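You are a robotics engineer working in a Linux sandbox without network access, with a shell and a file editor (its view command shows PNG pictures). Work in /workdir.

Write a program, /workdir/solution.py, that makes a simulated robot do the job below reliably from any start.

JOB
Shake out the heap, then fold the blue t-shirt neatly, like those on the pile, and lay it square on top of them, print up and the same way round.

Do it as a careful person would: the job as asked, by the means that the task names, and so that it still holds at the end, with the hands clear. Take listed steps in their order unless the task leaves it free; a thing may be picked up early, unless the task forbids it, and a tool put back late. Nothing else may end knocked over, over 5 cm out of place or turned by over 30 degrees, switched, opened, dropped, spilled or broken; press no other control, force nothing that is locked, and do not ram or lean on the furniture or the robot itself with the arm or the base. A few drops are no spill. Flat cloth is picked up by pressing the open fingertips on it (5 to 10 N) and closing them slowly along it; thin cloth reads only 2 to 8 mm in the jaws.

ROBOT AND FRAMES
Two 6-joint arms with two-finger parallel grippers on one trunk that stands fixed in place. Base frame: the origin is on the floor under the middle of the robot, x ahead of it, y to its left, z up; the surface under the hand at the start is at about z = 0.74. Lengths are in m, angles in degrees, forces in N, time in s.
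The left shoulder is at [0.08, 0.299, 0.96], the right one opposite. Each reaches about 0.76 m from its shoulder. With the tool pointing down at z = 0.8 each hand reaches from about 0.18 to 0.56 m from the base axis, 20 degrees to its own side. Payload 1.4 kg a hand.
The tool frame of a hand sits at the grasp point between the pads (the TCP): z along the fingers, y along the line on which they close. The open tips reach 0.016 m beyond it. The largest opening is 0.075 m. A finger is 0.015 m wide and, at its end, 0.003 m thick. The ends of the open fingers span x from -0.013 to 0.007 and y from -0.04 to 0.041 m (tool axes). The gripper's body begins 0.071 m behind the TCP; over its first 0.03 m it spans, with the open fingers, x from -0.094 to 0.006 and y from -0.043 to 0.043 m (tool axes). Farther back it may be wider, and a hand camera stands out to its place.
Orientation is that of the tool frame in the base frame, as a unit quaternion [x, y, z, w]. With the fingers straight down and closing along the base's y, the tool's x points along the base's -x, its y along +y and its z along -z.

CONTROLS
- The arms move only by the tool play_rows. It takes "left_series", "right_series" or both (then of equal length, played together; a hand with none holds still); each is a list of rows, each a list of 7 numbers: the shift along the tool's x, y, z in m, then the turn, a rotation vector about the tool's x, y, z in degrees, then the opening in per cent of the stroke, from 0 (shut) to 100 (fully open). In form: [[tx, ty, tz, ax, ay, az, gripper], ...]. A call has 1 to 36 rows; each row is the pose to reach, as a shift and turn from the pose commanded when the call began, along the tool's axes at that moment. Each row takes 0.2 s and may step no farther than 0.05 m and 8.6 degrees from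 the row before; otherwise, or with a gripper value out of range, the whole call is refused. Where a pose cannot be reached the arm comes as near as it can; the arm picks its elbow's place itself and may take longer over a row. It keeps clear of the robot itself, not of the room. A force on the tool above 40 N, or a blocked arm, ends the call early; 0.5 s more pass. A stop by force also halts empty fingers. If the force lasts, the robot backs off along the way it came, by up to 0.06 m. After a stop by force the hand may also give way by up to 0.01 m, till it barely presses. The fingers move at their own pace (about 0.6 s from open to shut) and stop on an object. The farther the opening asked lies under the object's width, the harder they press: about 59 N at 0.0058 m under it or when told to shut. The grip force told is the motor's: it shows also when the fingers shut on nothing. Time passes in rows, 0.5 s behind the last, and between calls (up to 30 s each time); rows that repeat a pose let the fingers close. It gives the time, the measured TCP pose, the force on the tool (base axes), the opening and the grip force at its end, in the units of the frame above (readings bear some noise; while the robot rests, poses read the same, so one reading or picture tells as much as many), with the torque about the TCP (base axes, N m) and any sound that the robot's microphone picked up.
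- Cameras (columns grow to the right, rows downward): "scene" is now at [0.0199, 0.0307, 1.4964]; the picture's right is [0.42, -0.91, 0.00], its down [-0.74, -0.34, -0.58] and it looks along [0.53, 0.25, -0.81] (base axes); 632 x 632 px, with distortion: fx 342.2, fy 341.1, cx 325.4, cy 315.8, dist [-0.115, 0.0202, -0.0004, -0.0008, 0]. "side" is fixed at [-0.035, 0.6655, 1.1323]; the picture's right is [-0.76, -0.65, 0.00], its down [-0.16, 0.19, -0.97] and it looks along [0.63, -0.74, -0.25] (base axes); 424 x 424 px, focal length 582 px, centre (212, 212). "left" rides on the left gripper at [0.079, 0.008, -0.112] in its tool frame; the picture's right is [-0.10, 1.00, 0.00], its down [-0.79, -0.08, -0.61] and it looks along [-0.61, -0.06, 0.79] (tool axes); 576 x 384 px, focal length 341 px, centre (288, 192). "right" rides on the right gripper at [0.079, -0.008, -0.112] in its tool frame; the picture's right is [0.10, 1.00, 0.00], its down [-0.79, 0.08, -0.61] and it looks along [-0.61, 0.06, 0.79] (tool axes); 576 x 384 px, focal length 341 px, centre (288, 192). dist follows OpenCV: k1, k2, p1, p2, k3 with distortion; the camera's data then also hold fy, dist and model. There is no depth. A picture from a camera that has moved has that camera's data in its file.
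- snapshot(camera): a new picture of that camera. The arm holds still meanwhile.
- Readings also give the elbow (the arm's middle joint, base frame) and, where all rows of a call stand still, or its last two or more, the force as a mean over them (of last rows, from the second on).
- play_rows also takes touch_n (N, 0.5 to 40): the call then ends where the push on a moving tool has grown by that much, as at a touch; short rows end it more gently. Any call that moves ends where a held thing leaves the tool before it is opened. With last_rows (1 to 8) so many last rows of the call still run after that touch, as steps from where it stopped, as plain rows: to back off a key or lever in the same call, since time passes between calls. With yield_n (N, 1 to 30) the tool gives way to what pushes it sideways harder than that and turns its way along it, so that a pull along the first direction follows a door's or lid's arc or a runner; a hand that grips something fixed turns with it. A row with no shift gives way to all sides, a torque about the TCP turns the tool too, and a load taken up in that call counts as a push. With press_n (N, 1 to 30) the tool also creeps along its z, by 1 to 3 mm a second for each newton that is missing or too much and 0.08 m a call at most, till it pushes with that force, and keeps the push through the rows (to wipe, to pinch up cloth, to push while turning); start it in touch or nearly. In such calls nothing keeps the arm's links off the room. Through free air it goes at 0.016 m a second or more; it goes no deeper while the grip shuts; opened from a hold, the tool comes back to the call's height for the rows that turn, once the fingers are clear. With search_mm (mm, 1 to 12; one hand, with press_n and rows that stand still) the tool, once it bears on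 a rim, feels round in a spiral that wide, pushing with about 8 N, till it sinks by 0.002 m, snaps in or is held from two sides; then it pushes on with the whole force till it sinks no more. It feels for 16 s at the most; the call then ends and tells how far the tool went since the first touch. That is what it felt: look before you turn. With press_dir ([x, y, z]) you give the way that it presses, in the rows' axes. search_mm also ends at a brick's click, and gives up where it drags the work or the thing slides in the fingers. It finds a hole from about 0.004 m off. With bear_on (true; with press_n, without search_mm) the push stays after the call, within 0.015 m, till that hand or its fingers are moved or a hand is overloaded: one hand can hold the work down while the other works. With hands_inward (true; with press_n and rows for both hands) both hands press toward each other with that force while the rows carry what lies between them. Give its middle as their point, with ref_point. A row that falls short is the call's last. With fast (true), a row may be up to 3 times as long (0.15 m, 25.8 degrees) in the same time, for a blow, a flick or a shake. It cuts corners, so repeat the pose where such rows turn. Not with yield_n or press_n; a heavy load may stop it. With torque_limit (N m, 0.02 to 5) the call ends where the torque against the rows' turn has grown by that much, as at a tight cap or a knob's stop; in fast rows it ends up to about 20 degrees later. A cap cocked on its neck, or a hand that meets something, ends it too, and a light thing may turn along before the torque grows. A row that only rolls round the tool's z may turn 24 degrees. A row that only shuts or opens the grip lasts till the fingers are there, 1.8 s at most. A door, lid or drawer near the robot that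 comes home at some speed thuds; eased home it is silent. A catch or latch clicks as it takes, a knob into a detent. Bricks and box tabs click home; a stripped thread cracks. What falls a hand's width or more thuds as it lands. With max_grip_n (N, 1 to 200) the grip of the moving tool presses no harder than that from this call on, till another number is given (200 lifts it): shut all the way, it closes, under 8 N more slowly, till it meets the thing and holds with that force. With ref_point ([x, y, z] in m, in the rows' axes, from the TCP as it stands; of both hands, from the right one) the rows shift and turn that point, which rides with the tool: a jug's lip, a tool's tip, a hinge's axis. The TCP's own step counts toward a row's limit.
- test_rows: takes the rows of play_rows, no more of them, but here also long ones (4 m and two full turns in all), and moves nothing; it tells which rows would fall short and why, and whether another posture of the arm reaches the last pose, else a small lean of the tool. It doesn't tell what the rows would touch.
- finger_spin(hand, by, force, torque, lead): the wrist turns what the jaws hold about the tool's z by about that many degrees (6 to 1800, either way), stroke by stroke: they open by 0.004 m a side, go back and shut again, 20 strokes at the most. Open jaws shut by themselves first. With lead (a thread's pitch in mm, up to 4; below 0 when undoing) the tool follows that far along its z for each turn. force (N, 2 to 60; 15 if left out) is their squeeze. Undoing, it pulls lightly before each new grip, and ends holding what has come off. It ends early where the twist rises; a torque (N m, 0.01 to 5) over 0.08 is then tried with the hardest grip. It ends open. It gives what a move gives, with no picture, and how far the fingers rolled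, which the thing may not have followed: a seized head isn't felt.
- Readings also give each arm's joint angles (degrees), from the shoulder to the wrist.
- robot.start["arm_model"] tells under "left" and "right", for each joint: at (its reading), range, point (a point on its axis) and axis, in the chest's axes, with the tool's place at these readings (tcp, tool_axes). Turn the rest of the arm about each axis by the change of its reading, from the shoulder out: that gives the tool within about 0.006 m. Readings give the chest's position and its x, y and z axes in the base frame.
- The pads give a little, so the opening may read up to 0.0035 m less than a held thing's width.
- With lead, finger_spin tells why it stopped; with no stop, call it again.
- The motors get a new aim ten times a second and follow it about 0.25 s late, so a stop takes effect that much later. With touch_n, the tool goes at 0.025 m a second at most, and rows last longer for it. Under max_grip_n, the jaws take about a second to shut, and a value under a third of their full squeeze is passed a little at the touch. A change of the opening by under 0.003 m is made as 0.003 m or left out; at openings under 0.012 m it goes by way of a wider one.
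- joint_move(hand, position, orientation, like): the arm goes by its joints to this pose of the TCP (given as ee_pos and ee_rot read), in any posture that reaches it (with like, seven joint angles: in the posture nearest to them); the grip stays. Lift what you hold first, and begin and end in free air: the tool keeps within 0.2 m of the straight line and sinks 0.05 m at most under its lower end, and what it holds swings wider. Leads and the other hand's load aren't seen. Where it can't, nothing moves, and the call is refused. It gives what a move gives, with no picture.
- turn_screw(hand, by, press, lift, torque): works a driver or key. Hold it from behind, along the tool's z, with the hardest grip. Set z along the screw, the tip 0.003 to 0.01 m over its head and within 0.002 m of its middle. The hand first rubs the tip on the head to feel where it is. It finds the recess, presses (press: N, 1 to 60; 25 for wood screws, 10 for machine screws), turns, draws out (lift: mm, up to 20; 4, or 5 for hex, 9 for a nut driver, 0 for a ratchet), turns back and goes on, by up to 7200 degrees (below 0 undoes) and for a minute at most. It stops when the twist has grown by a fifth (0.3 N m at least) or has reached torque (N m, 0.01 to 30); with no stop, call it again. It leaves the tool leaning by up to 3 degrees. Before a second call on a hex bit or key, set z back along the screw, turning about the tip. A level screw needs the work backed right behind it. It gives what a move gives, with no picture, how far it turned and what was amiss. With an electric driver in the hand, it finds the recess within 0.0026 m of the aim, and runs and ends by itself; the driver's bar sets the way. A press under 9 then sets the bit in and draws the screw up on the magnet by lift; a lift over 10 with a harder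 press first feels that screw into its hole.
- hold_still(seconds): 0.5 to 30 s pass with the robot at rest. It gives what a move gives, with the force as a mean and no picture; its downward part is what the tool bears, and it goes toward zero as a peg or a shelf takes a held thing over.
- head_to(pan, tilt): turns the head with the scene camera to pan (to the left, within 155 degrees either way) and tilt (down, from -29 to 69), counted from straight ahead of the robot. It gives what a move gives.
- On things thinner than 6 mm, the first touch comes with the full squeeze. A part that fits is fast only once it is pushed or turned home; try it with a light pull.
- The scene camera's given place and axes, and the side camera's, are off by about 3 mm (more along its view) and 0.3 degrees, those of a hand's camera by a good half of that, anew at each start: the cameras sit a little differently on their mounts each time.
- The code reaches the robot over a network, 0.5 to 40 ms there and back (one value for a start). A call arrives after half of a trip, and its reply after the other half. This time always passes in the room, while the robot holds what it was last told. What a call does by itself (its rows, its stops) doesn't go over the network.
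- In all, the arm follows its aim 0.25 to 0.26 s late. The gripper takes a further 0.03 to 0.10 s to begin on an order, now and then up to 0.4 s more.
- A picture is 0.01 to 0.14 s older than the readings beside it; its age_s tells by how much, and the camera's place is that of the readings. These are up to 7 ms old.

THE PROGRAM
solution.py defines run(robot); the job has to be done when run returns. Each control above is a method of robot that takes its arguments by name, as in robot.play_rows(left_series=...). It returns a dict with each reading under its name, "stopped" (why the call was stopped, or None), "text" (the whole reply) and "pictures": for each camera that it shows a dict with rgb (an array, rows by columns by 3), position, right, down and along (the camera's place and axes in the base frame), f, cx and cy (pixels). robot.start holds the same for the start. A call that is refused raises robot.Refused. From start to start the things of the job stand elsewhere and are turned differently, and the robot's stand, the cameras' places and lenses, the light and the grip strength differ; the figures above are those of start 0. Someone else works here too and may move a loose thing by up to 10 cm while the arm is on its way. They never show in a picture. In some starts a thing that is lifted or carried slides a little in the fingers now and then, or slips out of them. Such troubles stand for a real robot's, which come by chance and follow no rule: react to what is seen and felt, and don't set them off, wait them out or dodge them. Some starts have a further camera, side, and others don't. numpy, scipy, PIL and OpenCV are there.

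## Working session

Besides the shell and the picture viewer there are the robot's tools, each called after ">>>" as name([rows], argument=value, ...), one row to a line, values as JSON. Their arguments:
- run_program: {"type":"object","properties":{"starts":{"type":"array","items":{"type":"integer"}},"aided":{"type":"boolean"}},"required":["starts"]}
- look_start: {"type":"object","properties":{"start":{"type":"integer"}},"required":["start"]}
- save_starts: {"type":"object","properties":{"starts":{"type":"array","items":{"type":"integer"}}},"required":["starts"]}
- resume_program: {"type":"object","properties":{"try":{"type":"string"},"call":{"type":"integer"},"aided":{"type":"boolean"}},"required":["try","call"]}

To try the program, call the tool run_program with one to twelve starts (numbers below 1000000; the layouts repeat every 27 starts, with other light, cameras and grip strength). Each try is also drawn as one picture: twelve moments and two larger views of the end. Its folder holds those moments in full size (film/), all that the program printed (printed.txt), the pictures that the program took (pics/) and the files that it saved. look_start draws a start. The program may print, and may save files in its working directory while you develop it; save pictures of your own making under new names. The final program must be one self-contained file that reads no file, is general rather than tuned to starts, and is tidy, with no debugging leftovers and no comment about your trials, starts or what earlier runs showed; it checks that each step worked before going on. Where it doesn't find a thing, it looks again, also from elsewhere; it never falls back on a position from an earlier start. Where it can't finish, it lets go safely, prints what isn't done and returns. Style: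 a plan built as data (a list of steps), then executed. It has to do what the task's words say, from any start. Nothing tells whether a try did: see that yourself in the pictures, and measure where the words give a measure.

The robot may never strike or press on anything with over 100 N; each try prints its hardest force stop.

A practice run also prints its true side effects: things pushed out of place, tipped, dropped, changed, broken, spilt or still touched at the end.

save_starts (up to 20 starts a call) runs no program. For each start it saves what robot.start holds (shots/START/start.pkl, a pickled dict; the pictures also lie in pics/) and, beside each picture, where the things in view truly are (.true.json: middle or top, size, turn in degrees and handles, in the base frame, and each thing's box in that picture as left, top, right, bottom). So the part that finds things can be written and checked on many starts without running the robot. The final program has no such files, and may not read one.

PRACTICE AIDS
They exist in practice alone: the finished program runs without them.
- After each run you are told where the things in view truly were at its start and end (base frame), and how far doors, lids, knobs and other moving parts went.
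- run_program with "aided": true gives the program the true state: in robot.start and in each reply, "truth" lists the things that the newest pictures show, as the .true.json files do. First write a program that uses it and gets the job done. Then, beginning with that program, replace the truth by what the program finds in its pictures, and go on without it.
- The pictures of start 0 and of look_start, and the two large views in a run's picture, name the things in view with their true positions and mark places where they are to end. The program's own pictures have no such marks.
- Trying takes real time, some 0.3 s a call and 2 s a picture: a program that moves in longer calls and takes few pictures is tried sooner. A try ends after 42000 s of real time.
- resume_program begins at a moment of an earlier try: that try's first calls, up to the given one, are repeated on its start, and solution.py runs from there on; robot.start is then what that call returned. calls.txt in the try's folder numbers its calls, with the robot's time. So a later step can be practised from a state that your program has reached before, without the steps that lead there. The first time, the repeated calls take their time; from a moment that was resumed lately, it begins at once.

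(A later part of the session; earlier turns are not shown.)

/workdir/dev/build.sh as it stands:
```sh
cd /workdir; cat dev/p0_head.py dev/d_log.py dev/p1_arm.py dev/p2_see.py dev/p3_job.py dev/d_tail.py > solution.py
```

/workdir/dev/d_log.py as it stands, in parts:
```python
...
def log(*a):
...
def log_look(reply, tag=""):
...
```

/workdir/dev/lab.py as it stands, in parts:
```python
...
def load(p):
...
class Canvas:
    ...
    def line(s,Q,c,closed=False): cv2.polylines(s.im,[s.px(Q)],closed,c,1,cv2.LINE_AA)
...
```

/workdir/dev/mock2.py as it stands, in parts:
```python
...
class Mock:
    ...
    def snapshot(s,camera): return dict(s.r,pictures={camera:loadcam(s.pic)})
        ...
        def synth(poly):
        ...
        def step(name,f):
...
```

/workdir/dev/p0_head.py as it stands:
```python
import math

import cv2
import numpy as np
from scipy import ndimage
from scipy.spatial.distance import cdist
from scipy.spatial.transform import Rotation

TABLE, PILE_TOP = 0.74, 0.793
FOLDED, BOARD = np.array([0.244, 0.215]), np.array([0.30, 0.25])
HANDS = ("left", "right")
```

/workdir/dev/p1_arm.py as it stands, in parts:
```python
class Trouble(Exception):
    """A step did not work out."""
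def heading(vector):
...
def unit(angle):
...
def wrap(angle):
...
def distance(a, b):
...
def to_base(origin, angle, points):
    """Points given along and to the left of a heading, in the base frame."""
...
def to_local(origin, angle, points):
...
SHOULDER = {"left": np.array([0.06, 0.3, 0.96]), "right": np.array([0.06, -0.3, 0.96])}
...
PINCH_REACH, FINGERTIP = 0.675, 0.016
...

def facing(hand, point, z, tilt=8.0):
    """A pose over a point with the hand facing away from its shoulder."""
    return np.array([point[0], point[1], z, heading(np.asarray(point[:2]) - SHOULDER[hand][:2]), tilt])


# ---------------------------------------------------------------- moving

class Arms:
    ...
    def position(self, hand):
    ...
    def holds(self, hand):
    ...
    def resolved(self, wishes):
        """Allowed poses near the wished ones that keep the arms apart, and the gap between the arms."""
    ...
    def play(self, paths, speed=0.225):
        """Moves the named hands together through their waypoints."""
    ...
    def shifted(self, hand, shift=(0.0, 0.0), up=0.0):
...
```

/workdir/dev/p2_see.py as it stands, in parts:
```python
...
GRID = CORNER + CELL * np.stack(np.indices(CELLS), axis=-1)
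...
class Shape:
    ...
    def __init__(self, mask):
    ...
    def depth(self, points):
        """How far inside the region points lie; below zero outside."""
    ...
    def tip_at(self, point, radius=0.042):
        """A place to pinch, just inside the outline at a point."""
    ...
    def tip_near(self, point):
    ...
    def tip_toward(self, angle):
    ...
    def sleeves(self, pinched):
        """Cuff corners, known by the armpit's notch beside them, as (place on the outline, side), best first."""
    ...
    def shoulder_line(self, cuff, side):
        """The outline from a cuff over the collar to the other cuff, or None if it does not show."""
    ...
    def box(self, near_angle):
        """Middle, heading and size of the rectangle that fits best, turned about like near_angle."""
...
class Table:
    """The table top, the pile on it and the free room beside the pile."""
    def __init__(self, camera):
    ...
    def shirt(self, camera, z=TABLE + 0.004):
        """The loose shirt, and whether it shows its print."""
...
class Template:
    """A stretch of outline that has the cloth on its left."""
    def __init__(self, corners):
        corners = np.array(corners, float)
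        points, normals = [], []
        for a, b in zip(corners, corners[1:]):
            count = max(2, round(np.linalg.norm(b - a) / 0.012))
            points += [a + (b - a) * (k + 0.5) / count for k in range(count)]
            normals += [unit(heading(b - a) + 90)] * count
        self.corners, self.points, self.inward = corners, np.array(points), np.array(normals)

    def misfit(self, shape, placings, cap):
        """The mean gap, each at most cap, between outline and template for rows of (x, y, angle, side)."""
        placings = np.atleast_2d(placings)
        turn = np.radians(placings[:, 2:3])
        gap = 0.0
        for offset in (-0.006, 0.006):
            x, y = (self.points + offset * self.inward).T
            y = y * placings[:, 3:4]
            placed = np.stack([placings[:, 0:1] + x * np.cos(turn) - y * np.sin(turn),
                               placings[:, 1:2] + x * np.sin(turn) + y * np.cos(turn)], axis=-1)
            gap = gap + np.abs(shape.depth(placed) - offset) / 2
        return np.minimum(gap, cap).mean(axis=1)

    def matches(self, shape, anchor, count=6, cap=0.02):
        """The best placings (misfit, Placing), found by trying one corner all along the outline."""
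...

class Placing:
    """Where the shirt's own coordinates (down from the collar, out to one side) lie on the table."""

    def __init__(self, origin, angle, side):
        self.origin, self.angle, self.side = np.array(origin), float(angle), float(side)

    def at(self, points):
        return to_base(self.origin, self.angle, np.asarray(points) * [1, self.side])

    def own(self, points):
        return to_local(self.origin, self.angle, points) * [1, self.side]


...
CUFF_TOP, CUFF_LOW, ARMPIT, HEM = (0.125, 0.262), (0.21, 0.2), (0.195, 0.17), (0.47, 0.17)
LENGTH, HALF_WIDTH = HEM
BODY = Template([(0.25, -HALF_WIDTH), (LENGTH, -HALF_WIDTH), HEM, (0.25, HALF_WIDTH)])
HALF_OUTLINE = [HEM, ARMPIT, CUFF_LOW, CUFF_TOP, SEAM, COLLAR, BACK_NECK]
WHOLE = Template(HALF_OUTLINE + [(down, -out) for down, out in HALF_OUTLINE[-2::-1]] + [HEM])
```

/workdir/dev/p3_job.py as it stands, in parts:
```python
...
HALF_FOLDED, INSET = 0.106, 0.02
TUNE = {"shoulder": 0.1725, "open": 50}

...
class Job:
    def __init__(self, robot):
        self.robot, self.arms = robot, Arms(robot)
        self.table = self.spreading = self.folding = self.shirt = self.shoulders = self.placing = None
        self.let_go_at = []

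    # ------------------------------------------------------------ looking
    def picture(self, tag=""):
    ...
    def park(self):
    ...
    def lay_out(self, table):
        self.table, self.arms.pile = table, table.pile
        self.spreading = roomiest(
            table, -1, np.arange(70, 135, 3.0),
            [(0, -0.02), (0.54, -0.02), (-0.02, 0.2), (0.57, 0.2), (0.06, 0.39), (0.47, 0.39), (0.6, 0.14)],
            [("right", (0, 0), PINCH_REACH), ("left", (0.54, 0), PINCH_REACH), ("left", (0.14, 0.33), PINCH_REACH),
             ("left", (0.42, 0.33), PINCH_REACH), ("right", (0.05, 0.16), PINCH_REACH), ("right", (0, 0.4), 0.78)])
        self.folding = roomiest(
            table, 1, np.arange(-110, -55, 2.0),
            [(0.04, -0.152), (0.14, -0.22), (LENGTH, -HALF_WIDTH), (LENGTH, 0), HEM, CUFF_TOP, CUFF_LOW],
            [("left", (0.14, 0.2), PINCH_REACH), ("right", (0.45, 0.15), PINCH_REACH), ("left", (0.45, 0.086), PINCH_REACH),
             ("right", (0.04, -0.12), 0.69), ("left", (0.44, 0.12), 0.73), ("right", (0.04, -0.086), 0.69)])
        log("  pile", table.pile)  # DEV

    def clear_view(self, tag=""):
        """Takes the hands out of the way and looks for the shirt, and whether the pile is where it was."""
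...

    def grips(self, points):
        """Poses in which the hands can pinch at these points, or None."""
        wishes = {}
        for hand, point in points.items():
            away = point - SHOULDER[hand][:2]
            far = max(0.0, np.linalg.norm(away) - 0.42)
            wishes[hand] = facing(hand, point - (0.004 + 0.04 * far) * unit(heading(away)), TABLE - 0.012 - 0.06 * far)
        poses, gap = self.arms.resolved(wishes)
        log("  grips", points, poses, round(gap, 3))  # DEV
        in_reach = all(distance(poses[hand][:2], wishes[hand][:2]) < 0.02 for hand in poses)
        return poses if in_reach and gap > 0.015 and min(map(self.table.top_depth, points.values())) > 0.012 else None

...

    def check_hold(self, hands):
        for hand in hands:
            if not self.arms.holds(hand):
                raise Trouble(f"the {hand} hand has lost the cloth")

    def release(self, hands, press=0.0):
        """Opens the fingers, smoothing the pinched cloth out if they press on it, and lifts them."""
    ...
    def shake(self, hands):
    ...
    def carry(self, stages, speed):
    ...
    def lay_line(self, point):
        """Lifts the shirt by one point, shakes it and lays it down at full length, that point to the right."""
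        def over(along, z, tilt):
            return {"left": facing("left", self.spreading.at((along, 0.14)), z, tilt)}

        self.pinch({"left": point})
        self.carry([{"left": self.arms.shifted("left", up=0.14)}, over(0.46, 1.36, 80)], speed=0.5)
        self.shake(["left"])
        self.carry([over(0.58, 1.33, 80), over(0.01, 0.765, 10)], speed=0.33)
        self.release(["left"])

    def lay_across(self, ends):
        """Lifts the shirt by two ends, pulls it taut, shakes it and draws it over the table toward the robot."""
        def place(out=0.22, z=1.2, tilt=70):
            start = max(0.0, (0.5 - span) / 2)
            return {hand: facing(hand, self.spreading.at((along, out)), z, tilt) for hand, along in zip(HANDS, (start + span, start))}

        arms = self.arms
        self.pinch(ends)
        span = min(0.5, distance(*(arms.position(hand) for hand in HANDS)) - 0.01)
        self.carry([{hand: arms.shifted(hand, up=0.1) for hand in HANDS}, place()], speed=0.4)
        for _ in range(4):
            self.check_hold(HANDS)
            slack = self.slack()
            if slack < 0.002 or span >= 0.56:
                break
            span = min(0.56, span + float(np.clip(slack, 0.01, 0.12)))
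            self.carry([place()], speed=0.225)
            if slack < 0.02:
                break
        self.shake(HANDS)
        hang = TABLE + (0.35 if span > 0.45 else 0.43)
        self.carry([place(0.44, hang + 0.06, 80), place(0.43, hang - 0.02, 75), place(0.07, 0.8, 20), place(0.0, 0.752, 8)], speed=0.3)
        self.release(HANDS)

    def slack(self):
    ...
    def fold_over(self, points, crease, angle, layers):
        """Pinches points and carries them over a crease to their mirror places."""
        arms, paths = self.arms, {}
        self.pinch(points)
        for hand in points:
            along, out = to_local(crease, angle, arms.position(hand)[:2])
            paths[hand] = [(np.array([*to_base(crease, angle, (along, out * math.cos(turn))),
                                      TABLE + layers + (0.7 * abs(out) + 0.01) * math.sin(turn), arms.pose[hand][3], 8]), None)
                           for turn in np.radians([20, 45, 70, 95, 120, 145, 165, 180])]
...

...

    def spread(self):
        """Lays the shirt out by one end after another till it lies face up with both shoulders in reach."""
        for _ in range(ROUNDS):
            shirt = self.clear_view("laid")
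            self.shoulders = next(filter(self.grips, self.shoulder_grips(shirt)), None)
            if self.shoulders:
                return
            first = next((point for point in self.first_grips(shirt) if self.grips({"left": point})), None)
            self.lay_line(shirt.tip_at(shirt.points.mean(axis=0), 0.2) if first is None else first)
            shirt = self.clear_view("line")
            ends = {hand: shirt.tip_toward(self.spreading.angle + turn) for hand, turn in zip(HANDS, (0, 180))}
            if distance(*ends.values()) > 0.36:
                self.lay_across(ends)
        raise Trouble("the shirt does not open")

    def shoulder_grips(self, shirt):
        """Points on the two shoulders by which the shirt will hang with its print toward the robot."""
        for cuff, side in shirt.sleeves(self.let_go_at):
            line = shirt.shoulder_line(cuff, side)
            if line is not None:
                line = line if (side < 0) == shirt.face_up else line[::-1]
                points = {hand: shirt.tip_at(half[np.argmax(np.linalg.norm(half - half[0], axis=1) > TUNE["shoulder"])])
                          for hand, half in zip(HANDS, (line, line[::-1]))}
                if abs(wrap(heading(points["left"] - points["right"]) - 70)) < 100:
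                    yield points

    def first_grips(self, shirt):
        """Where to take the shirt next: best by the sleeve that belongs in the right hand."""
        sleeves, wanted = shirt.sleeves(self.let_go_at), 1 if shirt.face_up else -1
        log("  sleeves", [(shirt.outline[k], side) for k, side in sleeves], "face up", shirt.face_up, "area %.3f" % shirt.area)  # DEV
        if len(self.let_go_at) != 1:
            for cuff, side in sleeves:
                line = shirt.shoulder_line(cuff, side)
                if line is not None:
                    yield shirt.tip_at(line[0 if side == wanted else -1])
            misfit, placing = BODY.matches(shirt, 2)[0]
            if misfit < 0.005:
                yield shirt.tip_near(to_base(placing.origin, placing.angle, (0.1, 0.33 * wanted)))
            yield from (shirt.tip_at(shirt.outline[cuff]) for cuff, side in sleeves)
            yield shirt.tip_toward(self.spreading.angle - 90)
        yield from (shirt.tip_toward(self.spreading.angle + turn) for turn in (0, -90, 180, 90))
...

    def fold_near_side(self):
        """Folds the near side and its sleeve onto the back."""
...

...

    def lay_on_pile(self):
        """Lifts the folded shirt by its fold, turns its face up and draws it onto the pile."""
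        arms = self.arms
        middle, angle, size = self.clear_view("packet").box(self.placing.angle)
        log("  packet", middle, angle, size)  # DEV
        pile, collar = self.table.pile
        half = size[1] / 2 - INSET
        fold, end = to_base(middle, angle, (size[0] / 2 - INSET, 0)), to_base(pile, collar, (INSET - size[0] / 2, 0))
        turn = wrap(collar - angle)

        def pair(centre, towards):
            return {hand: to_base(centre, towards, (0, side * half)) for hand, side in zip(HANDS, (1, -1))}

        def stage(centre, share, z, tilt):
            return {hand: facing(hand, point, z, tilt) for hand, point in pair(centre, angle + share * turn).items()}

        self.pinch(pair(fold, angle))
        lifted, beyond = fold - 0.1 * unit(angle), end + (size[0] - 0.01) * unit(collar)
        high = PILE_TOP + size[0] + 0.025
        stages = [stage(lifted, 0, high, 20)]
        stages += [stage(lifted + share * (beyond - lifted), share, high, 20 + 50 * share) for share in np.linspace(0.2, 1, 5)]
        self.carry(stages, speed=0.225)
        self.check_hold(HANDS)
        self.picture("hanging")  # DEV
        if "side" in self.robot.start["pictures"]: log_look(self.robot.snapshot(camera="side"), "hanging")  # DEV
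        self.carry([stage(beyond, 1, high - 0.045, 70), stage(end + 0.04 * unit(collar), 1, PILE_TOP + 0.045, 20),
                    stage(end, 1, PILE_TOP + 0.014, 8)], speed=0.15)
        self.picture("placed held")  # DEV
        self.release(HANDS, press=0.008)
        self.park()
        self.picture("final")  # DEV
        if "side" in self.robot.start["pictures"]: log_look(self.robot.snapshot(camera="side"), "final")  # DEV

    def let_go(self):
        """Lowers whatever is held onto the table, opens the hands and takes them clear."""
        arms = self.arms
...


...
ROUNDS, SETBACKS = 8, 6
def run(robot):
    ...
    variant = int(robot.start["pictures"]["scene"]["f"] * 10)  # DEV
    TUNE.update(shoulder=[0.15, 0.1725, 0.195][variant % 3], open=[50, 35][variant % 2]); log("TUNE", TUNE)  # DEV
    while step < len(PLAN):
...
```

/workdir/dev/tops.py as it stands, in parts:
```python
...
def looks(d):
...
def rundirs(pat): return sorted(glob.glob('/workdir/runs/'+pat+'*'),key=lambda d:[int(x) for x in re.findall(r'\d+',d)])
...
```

```bash
cd /workdir; cat dev/mock2.py; cat tmp/tables.py; cat dev/d_tail.py; ls runs | head -80 | tr '\n' ' '
```

```text
"""Kinematic stand-in with synthetic pictures: runs every step of the plan."""
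import sys,pickle,glob,json,os,numpy as np,cv2,time
from scipy.spatial.transform import Rotation as Rot
sys.path.insert(0,'/workdir/dev')
def loadcam(p):
    cam=json.load(open(p.replace('.png','.json'))); cam={k:(np.array(v) if isinstance(v,list) else v) for k,v in cam.items()}; cam['rgb']=cv2.imread(p)[...,::-1].copy(); return cam
class Mock:
    class Refused(Exception): pass
    def __init__(s,start,pic):
        s.start=pickle.load(open(f'/workdir/shots/{start}/start.pkl','rb')); s.r={k:v for k,v in s.start.items() if k!='pictures'}; s.pic=pic; s.r['stopped']=None; s.r['text']=''
    def play_rows(s,fast=False,**kw):
        n=0
        for h in ('left','right'):
            rows=kw.get(h+'_series')
            if not rows: continue
            assert 1<=len(rows)<=36; n=len(rows); prev=np.zeros(7); k=3 if fast else 1
            for r in rows:
                r=np.array(r); assert np.linalg.norm(r[:3]-prev[:3])<=0.05*k,(r,prev)
                a=np.degrees((Rot.from_rotvec(prev[3:6],degrees=True).inv()*Rot.from_rotvec(r[3:6],degrees=True)).magnitude()); assert a<=8.6*k,(a,r,prev); prev=r
            R=Rot.from_quat(s.r[h+'_ee_rot']); s.r[h+'_ee_pos']=list(np.array(s.r[h+'_ee_pos'])+R.apply(r[:3])); s.r[h+'_ee_rot']=list((R*Rot.from_rotvec(r[3:6],degrees=True)).as_quat())
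            s.r[h+'_gripper_width']=max(0.003,r[6]*0.00075)
        s.r['time']=round(s.r['time']+0.2*n+0.6,1)
        return dict(s.r,pictures={})
    def joint_move(s,hand,position,orientation):
        s.r[hand+'_ee_pos']=position; s.r[hand+'_ee_rot']=orientation; return dict(s.r,pictures={})
    def head_to(s,**kw): return dict(s.r,pictures={})
    def hold_still(s,**kw): return dict(s.r,pictures={})
    def snapshot(s,camera): return dict(s.r,pictures={camera:loadcam(s.pic)})
if __name__=='__main__':
    src=open('/workdir/solution.py').read()
    os.makedirs('/workdir/tmp/mock',exist_ok=True); os.chdir('/workdir/tmp/mock')
    if os.path.exists('log.txt'): os.remove('log.txt')
    g={}; exec(compile(src,'/workdir/solution.py','exec'),g)
    for d in sorted(glob.glob('/workdir/runs/009_start*'))[int(sys.argv[1]):int(sys.argv[2])]:
        st=int(d.split('start')[-1])%27
        g['LOG']['limit']=1e9
        job=g['Job'](g['Counting'](Mock(st,d+'/pics/005_scene.png')))
        def synth(poly):
            m=np.zeros(g['CELLS'],np.uint8); P=((job.folding.at(np.array(poly))-g['CORNER'])/g['CELL'])[:,::-1].round().astype(np.int32); cv2.fillPoly(m,[P],1)
            sh=g['Shape'](m>0); sh.sun=sh.letters=np.zeros((0,2)); sh.face_up=False; job.table.shirt=lambda cam,z=0:sh; return sh
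        half=[g[k] for k in ('BACK_NECK','COLLAR','SEAM','CUFF_TOP','CUFF_LOW','ARMPIT','HEM')]
        full=half+[(a,-b) for a,b in half[::-1]]
        def step(name,f):
            t=time.process_time(); t0=job.arms.reading['time']; g['log']('STEP',name)
            try: f(); res='ok'
            except g['Trouble'] as e: res='TROUBLE '+str(e); job.let_go()
            print(st,name,res,'%.0f'%(job.arms.reading['time']-t0),end=' | ',flush=True)
        step('survey',job.survey); step('shake',job.shake_out)
        def rnd():
            job.lay_line(job.spreading.at((0.42,0.33))); job.park(); job.lay_across({'left':job.spreading.at((0.5,0.14)),'right':job.spreading.at((0.03,0.14))})
        step('round',rnd)
        job.shoulders={'left':job.spreading.at((0.25,0.3)),'right':job.spreading.at((0.07,0.16))}
        synth(full); step('face down',job.lay_face_down); print(list(job.shoulder_grips(job.shirt)),list(job.first_grips(job.shirt))[:1]); step('near',job.fold_near_side)
        synth(half+[(0.47,-0.106),(0.02,-0.106),(0,-0.057)]); step('far',job.fold_far_side)
        synth([(0,0.106),(0.47,0.106),(0.47,-0.106),(0,-0.106)]); step('hem',job.fold_hem)
        synth([(0,0.106),(0.24,0.106),(0.24,-0.106),(0,-0.106)]); step('pile',job.lay_on_pile)
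exec(open('/workdir/dev/lab.py').read())
T={}
for d in rundirs('009'):
    T[int(d.split('start')[-1])%27]=Table(load(d+'/pics/005_scene.png'))
for d in rundirs('010'):
    s=int(d.split('start')[-1])
    try: T[s]=Table(load(looks(d)[0][1]))
    except Trouble as e: print(s,e)


_run = run
def run(robot):
    try: _run(robot)
    except TimeUp: log("TIME UP")
    except Exception: log(traceback.format_exc()); print("CRASH")
    log("END", LOG["time"])
003_start10 004_start0 004_start10 004_start19 005_start0 005_start1 005_start10 005_start12 005_start14 005_start17 005_start19 005_start24 005_start3 005_start4 005_start7 005_start9 006_start0 006_start10 006_start14 006_start3 007_start3 008_start14 009_start1001 009_start1002 009_start1004 009_start1005 009_start1010 009_start1015 009_start1017 009_start13 009_start15 009_start23 009_start25 009_start8 010_start0 010_start1 010_start10 010_start13 010_start2 010_start3 010_start4 010_start5 010_start6 010_start7 010_start8 010_start9 011_start0 011_start1 011_start10 011_start11 011_start15 011_start3 011_start4 011_start5 011_start6 011_start7 011_start8 011_start9 
```

```bash
cd /workdir; cat > tmp/body.py <<'E'
exec(open('/workdir/dev/lab.py').read())
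B=Template([(0.3, -HALF_WIDTH), (LENGTH, -HALF_WIDTH), HEM, (0.3, HALF_WIDTH)])
out=[]
for d in rundirs('010')+rundirs('011'):
    L=looks(d); T=Table(load(L[0][1]))
    for l,p in L:
        if l['tag'] in('laid','flat') and 'scene' in p:
            try: sh=T.shirt(load(p))
            except Trouble: continue
            if sh.area<0.085: continue
            m,pl=B.matches(sh,2,count=4)[0]
            t=[t for t in l['truth'] if t['name']=='blue t-shirt'][0]; H=np.array(t['own_corners'])[:2,:2]
            c=pl.at([HEM,(LENGTH,-HALF_WIDTH)])
            e=min(np.linalg.norm(c-H,axis=1).max(),np.linalg.norm(c[::-1]-H,axis=1).max())
            out.append((m,e,d.split('/')[-1],l['n'],sh.area,distance(*H)))
for o in sorted(out)[:40]: print('%.4f err %.3f %s #%d area %.3f hem %.3f'%o)
E
time python3 tmp/body.py
```

```text
0.0027 err 0.348 010_start2 #61 area 0.128 hem 0.343
0.0028 err 0.012 011_start15 #68 area 0.137 hem 0.336
0.0028 err 0.026 011_start3 #32 area 0.132 hem 0.320
0.0029 err 0.017 011_start5 #60 area 0.138 hem 0.324
0.0029 err 0.017 011_start5 #59 area 0.138 hem 0.324
0.0029 err 0.013 011_start1 #51 area 0.129 hem 0.332
0.0032 err 0.319 011_start0 #54 area 0.129 hem 0.291
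0.0033 err 0.010 010_start9 #46 area 0.135 hem 0.336
0.0034 err 0.027 010_start0 #90 area 0.162 hem 0.308
0.0034 err 0.013 010_start6 #85 area 0.137 hem 0.351
0.0035 err 0.008 010_start2 #92 area 0.134 hem 0.343
0.0037 err 0.019 010_start8 #46 area 0.139 hem 0.339
0.0040 err 0.013 011_start4 #32 area 0.140 hem 0.334
0.0052 err 0.328 010_start13 #61 area 0.087 hem 0.226
0.0052 err 0.329 010_start13 #66 area 0.087 hem 0.231
0.0053 err 0.057 010_start8 #61 area 0.090 hem 0.245
0.0054 err 0.329 010_start13 #71 area 0.086 hem 0.231
0.0055 err 0.328 010_start13 #56 area 0.087 hem 0.226
0.0056 err 0.075 011_start5 #77 area 0.146 hem 0.310
0.0056 err 0.359 010_start3 #69 area 0.100 hem 0.159
0.0056 err 0.437 010_start9 #30 area 0.104 hem 0.232
0.0056 err 0.036 011_start5 #31 area 0.090 hem 0.274
0.0058 err 0.389 010_start4 #56 area 0.111 hem 0.136
0.0059 err 0.440 010_start2 #77 area 0.113 hem 0.231
0.0061 err 0.330 010_start13 #76 area 0.085 hem 0.231
0.0063 err 0.065 011_start9 #71 area 0.140 hem 0.313
0.0063 err 0.065 011_start9 #72 area 0.140 hem 0.313
0.0064 err 0.031 011_start9 #43 area 0.096 hem 0.297
0.0064 err 0.342 010_start8 #88 area 0.127 hem 0.228
0.0065 err 0.338 011_start4 #60 area 0.111 hem 0.298
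0.0065 err 0.293 010_start6 #30 area 0.101 hem 0.211
0.0065 err 0.338 011_start4 #61 area 0.111 hem 0.298
0.0066 err 0.338 010_start3 #96 area 0.100 hem 0.199
0.0067 err 0.356 011_start10 #32 area 0.120 hem 0.172
0.0067 err 0.355 010_start10 #108 area 0.098 hem 0.159
0.0068 err 0.346 010_start6 #69 area 0.099 hem 0.251
0.0068 err 0.451 011_start9 #89 area 0.093 hem 0.234
0.0072 err 0.341 010_start6 #42 area 0.129 hem 0.288
0.0073 err 0.229 010_start5 #73 area 0.105 hem 0.224
0.0073 err 0.341 010_start1 #45 area 0.102 hem 0.197
real	0m27.446s
user	0m23.585s
sys	0m2.449s
```

```bash
cd /workdir; cp dev/p3_job.py dev/p3_shoulder_old.py; cp dev/p2_see.py dev/p2_old.py; python3 - <<'E'
s=open('dev/p2_see.py').read()
a=s.index('    def misfit(self, shape, placings, cap):'); b=s.index('class Placing:')
s=s[:a]+'''    def misfit(self, shape, placings):
        """The mean gap, each at most 0.015 m, between outline and template for rows of (x, y, angle)."""
        turn, gap = np.radians(placings[:, 2:]), 0.0
        for offset in (-0.006, 0.006):
            x, y = (self.points + offset * self.inward).T
            placed = np.stack([x * np.cos(turn) - y * np.sin(turn), x * np.sin(turn) + y * np.cos(turn)], axis=-1)
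            gap = gap + np.abs(shape.depth(placings[:, None, :2] + placed) - offset) / 2
        return np.minimum(gap, 0.015).mean(axis=1)

    def fit(self, shape, near_angle):
        """Misfit and placing of the best match that is turned about like near_angle."""
        def placings(middles, angles):
            return np.vstack([np.column_stack([middles - to_base(0, angle, pivot), np.full(len(middles), angle)]) for angle in angles])

        pivot, found = self.points.mean(axis=0), []
        middles = GRID[::6, ::6][shape.field[::6, ::6] > 0.02]
        trials = placings(middles, near_angle + np.arange(-36, 37, 6.0))
        for best in trials[np.argsort(self.misfit(shape, trials))[:4]]:
            for size in (1.0, 1.0, 0.5, 0.5, 0.25, 0.25, 0.12):
                trials = placings(to_base(best[:2], best[2], pivot) + 0.005 * size * (np.array(list(np.ndindex(3, 3))) - 1),
                                  best[2] + 2.5 * size * np.array([-1, 0, 1]))
                scores = self.misfit(shape, trials)
                best = trials[np.argmin(scores)]
            found.append((float(scores.min()), Placing(best[:2], best[2])))
        return min(found, key=lambda match: match[0])


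'''+s[b:]
s=s.replace("def __init__(self, origin, angle, side):\n        self.origin","def __init__(self, origin, angle, side=1):\n        self.origin")
s=s.replace("self.corners, self.points, self.inward = corners, np.array(points), np.array(normals)","self.points, self.inward = np.array(points), np.array(normals)")
s=s.replace("BODY = Template([(0.25, -HALF_WIDTH), (LENGTH, -HALF_WIDTH), HEM, (0.25, HALF_WIDTH)])","BODY = Template([(0.3, -HALF_WIDTH), (LENGTH, -HALF_WIDTH), HEM, (0.3, HALF_WIDTH)])")
open('dev/p2_see.py','w').write(s)
E
cat > tmp/body.py <<'E'
exec(open('/workdir/dev/lab.py').read())
out=[]
for d in rundirs('010')+rundirs('011'):
    L=looks(d); T=Table(load(L[0][1]))
    for l,p in L:
        if l['tag'] in('laid',) and 'scene' in p:
            try: sh=T.shirt(load(p))
            except Trouble: continue
            if sh.area<0.07: continue
            t0=time.time(); m,pl=BODY.fit(sh,3); t0=time.time()-t0
            t=[t for t in l['truth'] if t['name']=='blue t-shirt'][0]; H=np.array(t['own_corners'])[:2,:2]
            c=pl.at([HEM,(LENGTH,-HALF_WIDTH)])
            e=min(np.linalg.norm(c-H,axis=1).max(),np.linalg.norm(c[::-1]-H,axis=1).max())
            out.append((m,e,d.split('/')[-1],l['n'],sh.area,distance(*H),t0))
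for o in sorted(out)[:22]: print('%.4f err %.3f %s #%d area %.3f hem %.3f  %.2fs'%o)
E
time python3 tmp/body.py
```

```text
0.0028 err 0.025 011_start3 #32 area 0.132 hem 0.320  0.06s
0.0028 err 0.012 011_start15 #68 area 0.137 hem 0.336  0.05s
0.0029 err 0.013 011_start1 #51 area 0.129 hem 0.332  0.05s
0.0033 err 0.010 010_start9 #46 area 0.135 hem 0.336  0.06s
0.0034 err 0.013 010_start6 #85 area 0.137 hem 0.351  0.06s
0.0035 err 0.007 010_start2 #92 area 0.134 hem 0.343  0.05s
0.0036 err 0.045 011_start0 #54 area 0.129 hem 0.291  0.05s
0.0037 err 0.007 010_start2 #61 area 0.128 hem 0.343  0.05s
0.0037 err 0.019 010_start8 #46 area 0.139 hem 0.339  0.06s
0.0040 err 0.013 011_start4 #32 area 0.140 hem 0.334  0.05s
0.0051 err 0.074 011_start5 #77 area 0.146 hem 0.310  0.06s
0.0052 err 0.345 010_start8 #61 area 0.090 hem 0.245  0.03s
0.0053 err 0.337 011_start9 #43 area 0.096 hem 0.297  0.04s
0.0054 err 0.337 011_start4 #61 area 0.111 hem 0.298  0.05s
0.0054 err 0.343 010_start9 #94 area 0.082 hem 0.287  0.03s
0.0055 err 0.338 010_start3 #96 area 0.100 hem 0.199  0.06s
0.0056 err 0.339 011_start5 #60 area 0.138 hem 0.324  0.07s
0.0058 err 0.315 011_start6 #67 area 0.110 hem 0.125  0.05s
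0.0058 err 0.355 010_start10 #108 area 0.098 hem 0.159  0.04s
0.0059 err 0.341 010_start1 #45 area 0.102 hem 0.197  0.04s
0.0060 err 0.337 010_start0 #90 area 0.162 hem 0.308  0.09s
0.0062 err 0.334 010_start1 #30 area 0.083 hem 0.270  0.03s
real	0m23.857s
user	0m20.869s
sys	0m1.993s
```

```bash
cd /workdir; python3 - <<'E'
s=open('dev/p1_arm.py').read()
a=s.index('def facing('); b=s.index('# ---------------------------------------------------------------- moving')
s=s[:a]+'''def facing(hand, point, z, tilt=8.0, yaw=None, share=1.0):
    """A pose over a point with the hand facing away from its shoulder, or turned from there toward yaw."""
    away = heading(np.asarray(point[:2]) - SHOULDER[hand][:2])
    return np.array([point[0], point[1], z, away + (0 if yaw is None else share * np.clip(yaw - away, -95, 95)), tilt])


'''+s[b:]
open('dev/p1_arm.py','w').write(s)

s=open('dev/p3_job.py').read()
s=s.replace('TUNE = {"shoulder": 0.1725, "open": 50}','TUNE = {"open": 50}')
s=s.replace('self.shirt = self.shoulders = self.placing = None','self.shirt = self.hem_toward = self.placing = None')
s=s.replace('("right", (0.05, 0.16), PINCH_REACH), ("right", (0, 0.4), 0.78)]','("right", (0.1, 0.27), PINCH_REACH), ("right", (0, 0.4), 0.78)]')
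a=s.index('    def grips(self'); b=s.index('    def check_hold')
s=s[:a]+'''    def spot(self, hand, target):
        """The place nearest to a target where a hand can pinch the shirt."""
        shirt = self.shirt
        points = shirt.points[(shirt.field[shirt.mask] > 0.016) & (self.table.top_depth(shirt.points) > 0.016)]
        too_far = np.linalg.norm(points - SHOULDER[hand][:2], axis=1) > PINCH_REACH + 0.01
        return points[np.argmin(np.linalg.norm(points - target, axis=1) + too_far)]

    def grips(self, points, yaws=None):
        """Poses in which the hands can pinch at these points, or None."""
        wishes = {}
        for hand, point in points.items():
            away = point - SHOULDER[hand][:2]
            far = max(0.0, np.linalg.norm(away) - 0.42)
            wishes[hand] = facing(hand, point - (0.004 + 0.04 * far) * unit(heading(away)), TABLE - 0.012 - 0.06 * far,
                                  yaw=yaws[hand] if yaws else None)
        poses, gap = self.arms.resolved(wishes)
        log("  grips", points, poses, round(gap, 3))  # DEV
        in_reach = all(distance(poses[hand][:2], wishes[hand][:2]) < 0.02 for hand in poses)
        return poses if in_reach and gap > 0.015 and min(map(self.table.top_depth, points.values())) > 0.012 else None

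    def pinch(self, points, yaws=None, opening=50):
        """Presses the open fingertips on the cloth and closes them along it; a hand that misses tries farther in."""
        def at(hand, z):
            return np.array([*poses[hand][:2], z, *poses[hand][3:]])

        arms, middle = self.arms, self.shirt.points.mean(axis=0)
        for attempt in range(3):
            poses = self.grips(points, yaws)
            if poses is None:
                raise Trouble("the cloth is out of reach")
            if attempt == 0:
                arms.play({hand: [(at(hand, 0.85), opening)] for hand in poses}, speed=0.5)
            arms.play({hand: [(at(hand, z), opening + 20 * attempt) for z in (0.81, 0.77, 0.75, 0.737, poses[hand][2] - 0.005 * attempt)]
                       + [(None, None), (None, 0)] for hand in poses})
            points = {hand: point + 0.012 * unit(heading(middle - point)) for hand, point in points.items() if not arms.holds(hand)}
            if not points:
                return
            log("  MISS", list(points))  # DEV
        raise Trouble("the fingers catch no cloth")

'''+s[b:]
s=s.replace('''        self.release(["left"])

    def lay_across(self, ends):
        """Lifts the shirt by two ends, pulls it taut, shakes it and draws it over the table toward the robot."""''','''        self.release(["left"])
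        self.hem_toward = None

    def lay_across(self, ends, by_cuffs=False):
        """Lifts the shirt by two ends, pulls it taut, shakes it and draws it over the table toward the robot.

        Held by its cuffs it is let down early, so that the hem stays in reach.
        """''')
s=s.replace('''        self.carry([place(0.44, hang + 0.06, 80), place(0.43, hang - 0.02, 75), place(0.07, 0.8, 20), place(0.0, 0.752, 8)], speed=0.3)
        self.release(HANDS)
''','''        landing = place(0.0, TABLE + 0.16, 35) if by_cuffs else place(0.07, 0.8, 20)
        self.carry([place(0.44, hang + 0.06, 80), place(0.43, hang - 0.02, 75), landing, place(0.0, 0.752, 8)], speed=0.3)
        self.release(HANDS)
        self.hem_toward = self.spreading.angle - 90

    def lay_by_hem(self, corners):
        """Lifts the shirt by its hem, shakes it and draws it flat over the folding place."""
        def place(down, z, tilt, towards=self.folding.angle, share=0.0):
            return {hand: facing(hand, to_base(self.folding.at((down, 0)), towards, (0, side * span / 2)), z, tilt, yaws[hand], share)
                    for hand, side in zip(HANDS, (1, -1))}

        arms = self.arms
        self.pinch(corners)
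        across = arms.position("left") - arms.position("right")
        span, towards = np.linalg.norm(across), wrap(heading(across) - 90)
        yaws = {hand: arms.pose[hand][3] + self.folding.angle - towards for hand in HANDS}
        turning = np.linspace(towards, self.folding.angle, 2 + int(abs(towards - self.folding.angle) / 30))
        self.carry([{hand: arms.shifted(hand, up=0.1) for hand in HANDS}] + [place(0.27, 1.28, 70, angle) for angle in turning], speed=0.4)
        self.shake(HANDS)
        self.picture("by hem")  # DEV
        if "side" in self.robot.start["pictures"]: log_look(self.robot.snapshot(camera="side"), "by hem")  # DEV
        self.carry([place(-0.04, TABLE + 0.5, 80)]
                   + [place(-0.04 + 0.492 * u, TABLE + 0.012 + 0.44 * (1 - u * u), 80 - 72 * u * u, share=u * u) for u in np.linspace(0.1, 1, 10)],
                   speed=0.3)
        self.check_hold(HANDS)
        self.release(HANDS, press=0.018)
        self.hem_toward = self.folding.angle
''')
s=s.replace('''        arms, paths = self.arms, {}
        self.pinch(points)
''','''        arms, paths, yaws = self.arms, {}, {}
        for hand, point in points.items():
            ends = np.array([point, to_base(crease, angle, to_local(crease, angle, point) * [1, -1])]) - SHOULDER[hand][:2]
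            yaws[hand] = heading(max(ends, key=np.linalg.norm))
        self.pinch(points, yaws, TUNE["open"])
''')
a=s.index('    def spread(self)'); b=s.index('    def fold_near_side')
s=s[:a]+'''    def spread(self):
        """Lays the shirt out by one end after another till both corners of its hem lie open and in reach."""
        for _ in range(ROUNDS):
            shirt = self.clear_view("laid")
            if self.hem_grips(shirt):
                return
            cuffs = next(filter(self.grips, self.cuff_grips(shirt)), None)
            if cuffs:
                self.lay_across(cuffs, by_cuffs=True)
                continue
            first = next((point for point in self.first_grips(shirt) if self.grips({"left": point})), None)
            self.lay_line(shirt.tip_at(shirt.points.mean(axis=0), 0.2) if first is None else first)
            shirt = self.clear_view("line")
            ends = {hand: shirt.tip_toward(self.spreading.angle + turn) for hand, turn in zip(HANDS, (0, 180))}
            if distance(*ends.values()) > 0.36:
                self.lay_across(ends)
        raise Trouble("the shirt does not open")

    def hem_grips(self, shirt):
        """Points in the corners of the hem, if possible so that the shirt will come to lie on its face; or None."""
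        if self.hem_toward is None or shirt.area < 0.11:
            return None
        misfit, body = BODY.fit(shirt, self.hem_toward)
        log("  body misfit %.4f area %.3f" % (misfit, shirt.area), body.at((LENGTH, 0)), body.angle, "face up", shirt.face_up)  # DEV
        if misfit > (0.007 if self.hem_toward == self.folding.angle else 0.0047):
            return None
        for side in (-1, 1) if shirt.face_up else (1, -1):
            tips = {hand: shirt.tip_near(body.at((LENGTH, sign * HALF_WIDTH))) for hand, sign in zip(HANDS, (side, -side))}
            corners = {hand: self.spot(hand, tip) for hand, tip in tips.items()}
            uncrossed = abs(wrap(heading(tips["left"] - tips["right"]) - 90)) < 125
            if uncrossed and all(distance(tips[hand], corners[hand]) < 0.02 for hand in HANDS) and self.grips(corners):
                return corners
        return None

    def cuff_grips(self, shirt):
        """Pairs of points at the ends of the two sleeves."""
        pairs = [line[[0, -1]] for line in (shirt.shoulder_line(*sleeve) for sleeve in shirt.sleeves(self.let_go_at)) if line is not None]
        if self.hem_toward is not None and shirt.area > 0.11:
            misfit, body = BODY.fit(shirt, self.hem_toward)
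            if misfit < 0.0055:
                pairs.append(body.at([(0.1, 0.33), (0.1, -0.33)]))
        for pair in pairs:
            yield {hand: shirt.tip_near(point) for hand, point in zip(HANDS, sorted(pair, key=lambda point: -point[1]))}

    def first_grips(self, shirt):
        """Where to take the shirt next: best by a sleeve, else by an end."""
        log("  sleeves", [(shirt.outline[k], side) for k, side in shirt.sleeves(self.let_go_at)], "area %.3f" % shirt.area)  # DEV
        if len(self.let_go_at) != 1:
            yield from (shirt.tip_at(shirt.outline[cuff]) for cuff, _ in shirt.sleeves(self.let_go_at))
            yield shirt.tip_toward(self.spreading.angle - 90)
        yield from (shirt.tip_toward(self.spreading.angle + turn) for turn in (0, -90, 180, 90))

    def lay_face_down(self):
        """Lays the shirt out by its hem till it lies flat on its face."""
        for attempt in range(3):
            corners = self.hem_grips(self.shirt)
            if corners is None:
                break
            self.lay_by_hem(corners)
            shirt = self.clear_view("flat")
            misfit, self.placing = WHOLE.fit(shirt, self.folding.angle)
            log("  flat misfit %.4f area %.3f" % (misfit, shirt.area), self.placing.origin, self.placing.angle, shirt.face_up)  # DEV
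            if not shirt.face_up and misfit < 0.008 + 0.002 * attempt:
                return
        raise Trouble("the shirt does not lie flat on its face")

    def fold_side(self, side, crease, angle):
        self.fold_over({"left": self.spot("left", self.placing.at((0.14, side * 0.225))),
                        "right": self.spot("right", self.placing.at((LENGTH, side * HALF_WIDTH)))}, crease, angle, 0.008)

'''+s[s.index('    def fold_near_side'):]
a=s.index('    def lay_on_pile'); b=s.index('    def let_go')
s=s[:a]+'''    def lay_on_pile(self):
        """Lifts the folded shirt by its fold, turns its face up and draws it onto the pile."""
        def pair(centre, towards):
            return {hand: to_base(centre, towards, (0, side * half)) for hand, side in zip(HANDS, (1, -1))}

        def stage(centre, share, z, tilt):
            return {hand: facing(hand, point, z, tilt, yaws[hand] + share * turn) for hand, point in pair(centre, angle + share * turn).items()}

        arms = self.arms
        middle, angle, size = self.clear_view("packet").box(self.placing.angle)
        log("  packet", middle, angle, size)  # DEV
        pile, collar = self.table.pile
        half, hang, turn = size[1] / 2 - INSET, size[0] - INSET, wrap(collar - angle)
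        fold, end = to_base(middle, angle, (size[0] / 2 - INSET, 0)), to_base(pile, collar, (INSET - size[0] / 2, 0))
        landing = arms.resolved({hand: facing(hand, point, PILE_TOP, yaw=collar) for hand, point in pair(end, collar).items()})[0]
        self.pinch(pair(fold, angle), {hand: landing[hand][3] - turn for hand in HANDS}, TUNE["open"])
        yaws = {hand: arms.pose[hand][3] for hand in HANDS}
        lifted, beyond, high = fold - 0.12 * unit(angle), end + (hang + 0.015) * unit(collar), PILE_TOP + hang + 0.045
        self.carry([stage(lifted + share * (beyond - lifted), share, high, 10 + 55 * share) for share in np.linspace(0, 1, 6)], speed=0.225)
        self.check_hold(HANDS)
        self.picture("hanging")  # DEV
        if "side" in self.robot.start["pictures"]: log_look(self.robot.snapshot(camera="side"), "hanging")  # DEV
        self.carry([stage(beyond + u * (end - beyond), 1, PILE_TOP + 0.016 + (hang - 0.01) * (1 - u * u), 65 - 57 * u * u)
                    for u in np.linspace(0, 1, 9)], speed=0.18)
        self.picture("placed held")  # DEV
        self.release(HANDS, press=0.012)
        self.park()
        self.picture("final")  # DEV
        if "side" in self.robot.start["pictures"]: log_look(self.robot.snapshot(camera="side"), "final")  # DEV

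'''+s[b:]
s=s.replace('TUNE.update(shoulder=[0.15, 0.1725, 0.195][variant % 3], open=[50, 35][variant % 2])','TUNE.update(open=[50, 35][variant % 2])')
s=s.replace("self.let_go_at = []\n                return self.park()","self.let_go_at = []\n                return self.park()")
open('dev/p3_job.py','w').write(s)

s=open('dev/mock2.py').read()
a=s.index("        job.shoulders="); b=s.index("        synth(half+[(0.47,-0.106)")
s=s[:a]+'''        def hem1():
            job.lay_across({'left':job.spreading.at((0.45,0.33)),'right':job.spreading.at((0.0,0.0))},True); job.park()
            job.lay_by_hem({'left':job.spreading.at((0.4,0.27)),'right':job.spreading.at((0.1,0.27))}); job.park()
        step('hem1',hem1)
        sh=synth(full); job.shirt=sh; sh.face_up=True
        def swap():
            c=job.hem_grips(sh); print(c); job.lay_by_hem(c); job.park()
        step('swap',swap); sh.face_up=False
        step('face down',job.lay_face_down); print(list(job.cuff_grips(job.shirt)),list(job.first_grips(job.shirt))[:1]); step('near',job.fold_near_side)
'''+s[b:]
open('dev/mock2.py','w').write(s)
E
sh dev/build.sh; time python3 dev/mock2.py 0 12 2>&1 | cut -c1-330
```

```text
2 survey ok 2 | 2 shake ok 12 | 2 round ok 27 | 2 hem1 ok 39 | {'left': array([ 0.292, -0.128]), 'right': array([ 0.598, -0.138])}
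2 swap ok 24 | 2 face down ok 22 | [{'left': array([0.219, 0.2  ]), 'right': array([0.694, 0.183])}, {'left': array([0.218, 0.2  ]), 'right': array([0.694, 0.183])}, {'left': array([0.218, 0.2  ]), 'right': array([0.694, 0.183])}] [array([0.218, 0.2  ])]
2 near ok 9 | 2 far ok 10 | 2 hem ok 12 | 2 pile ok 25 | 3 survey ok 2 | 3 shake ok 12 | 3 round ok 27 | 3 hem1 ok 38 | {'left': array([ 0.348, -0.118]), 'right': array([ 0.652, -0.096])}
3 swap ok 24 | 3 face down ok 24 | [{'left': array([0.714, 0.233]), 'right': array([0.24, 0.2 ])}, {'left': array([0.714, 0.233]), 'right': array([0.241, 0.201])}, {'left': array([0.714, 0.233]), 'right': array([0.24, 0.2 ])}] [array([0.714, 0.233])]
3 near ok 8 | 3 far ok 10 | 3 hem ok 12 | 3 pile ok 24 | 5 survey ok 2 | 5 shake ok 12 | 5 round ok 27 | 5 hem1 ok 36 | {'left': array([ 0.34, -0.11]), 'right': array([ 0.642, -0.068])}
5 swap ok 24 | 5 face down ok 21 | [{'left': array([0.681, 0.265]), 'right': array([0.211, 0.2  ])}, {'left': array([0.681, 0.265]), 'right': array([0.212, 0.201])}, {'left': array([0.681, 0.265]), 'right': array([0.211, 0.2  ])}] [array([0.681, 0.265])]
5 near ok 9 | 5 far ok 11 | 5 hem ok 12 | 5 pile ok 23 | 6 survey ok 2 | 6 shake ok 12 | 6 round ok 27 | 6 hem1 ok 39 | {'left': array([ 0.292, -0.128]), 'right': array([ 0.598, -0.138])}
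6 swap ok 24 | 6 face down ok 22 | [{'left': array([0.219, 0.2  ]), 'right': array([0.694, 0.183])}, {'left': array([0.218, 0.2  ]), 'right': array([0.694, 0.183])}, {'left': array([0.218, 0.2  ]), 'right': array([0.694, 0.183])}] [array([0.218, 0.2  ])]
6 near ok 9 | 6 far ok 10 | 6 hem ok 12 | 6 pile ok 25 | 11 survey ok 2 | 11 shake ok 12 | 11 round ok 27 | 11 hem1 ok 37 | {'left': array([ 0.34 , -0.118]), 'right': array([ 0.642, -0.076])}
11 swap ok 22 | 11 face down ok 21 | [{'left': array([0.681, 0.257]), 'right': array([0.211, 0.192])}, {'left': array([0.681, 0.257]), 'right': array([0.212, 0.193])}, {'left': array([0.681, 0.257]), 'right': array([0.211, 0.192])}] [array([0.681, 0.257])]
11 near ok 9 | 11 far ok 11 | 11 hem ok 12 | 11 pile ok 22 | 16 survey ok 2 | 16 shake ok 12 | 16 round ok 27 | 16 hem1 ok 36 | {'left': array([ 0.364, -0.11 ]), 'right': array([ 0.666, -0.068])}
16 swap ok 23 | 16 face down ok 23 | [{'left': array([0.705, 0.265]), 'right': array([0.235, 0.2  ])}, {'left': array([0.705, 0.265]), 'right': array([0.236, 0.201])}, {'left': array([0.705, 0.265]), 'right': array([0.235, 0.2  ])}] [array([0.705, 0.265])]
16 near ok 8 | 16 far ok 10 | 16 hem ok 12 | 16 pile ok 25 | 18 survey ok 2 | 18 shake ok 12 | 18 round ok 27 | 18 hem1 ok 35 | {'left': array([ 0.348, -0.112]), 'right': array([ 0.65, -0.06])}
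18 swap ok 22 | 18 face down ok 20 | [{'left': array([0.677, 0.274]), 'right': array([0.208, 0.193])}, {'left': array([0.677, 0.274]), 'right': array([0.21 , 0.193])}, {'left': array([0.677, 0.274]), 'right': array([0.208, 0.193])}] [array([0.677, 0.274])]
18 near ok 9 | 18 far ok 11 | 18 hem ok 12 | 18 pile ok 22 | 13 survey ok 2 | 13 shake ok 12 | 13 round ok 28 | 13 hem1 TROUBLE the cloth is out of reach 2 | None
Traceback (most recent call last):
  File "/workdir/dev/mock2.py", line 59, in <module>
    step('swap',swap); sh.face_up=False
    ~~~~^^^^^^^^^^^^^
  File "/workdir/dev/mock2.py", line 45, in step
    try: f(); res='ok'
         ~^^
  File "/workdir/dev/mock2.py", line 58, in swap
    c=job.hem_grips(sh); print(c); job.lay_by_hem(c); job.park()
                                   ~~~~~~~~~~~~~~^^^
  File "/workdir/solution.py", line 734, in lay_by_hem
    self.pinch(corners)
    ~~~~~~~~~~^^^^^^^^^
  File "/workdir/solution.py", line 653, in pinch
    poses = self.grips(points, yaws)
  File "/workdir/solution.py", line 636, in grips
    for hand, point in points.items():
                       ^^^^^^^^^^^^
AttributeError: 'NoneType' object has no attribute 'items'
real	0m50.481s
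user	0m45.752s
sys	0m1.605s
```

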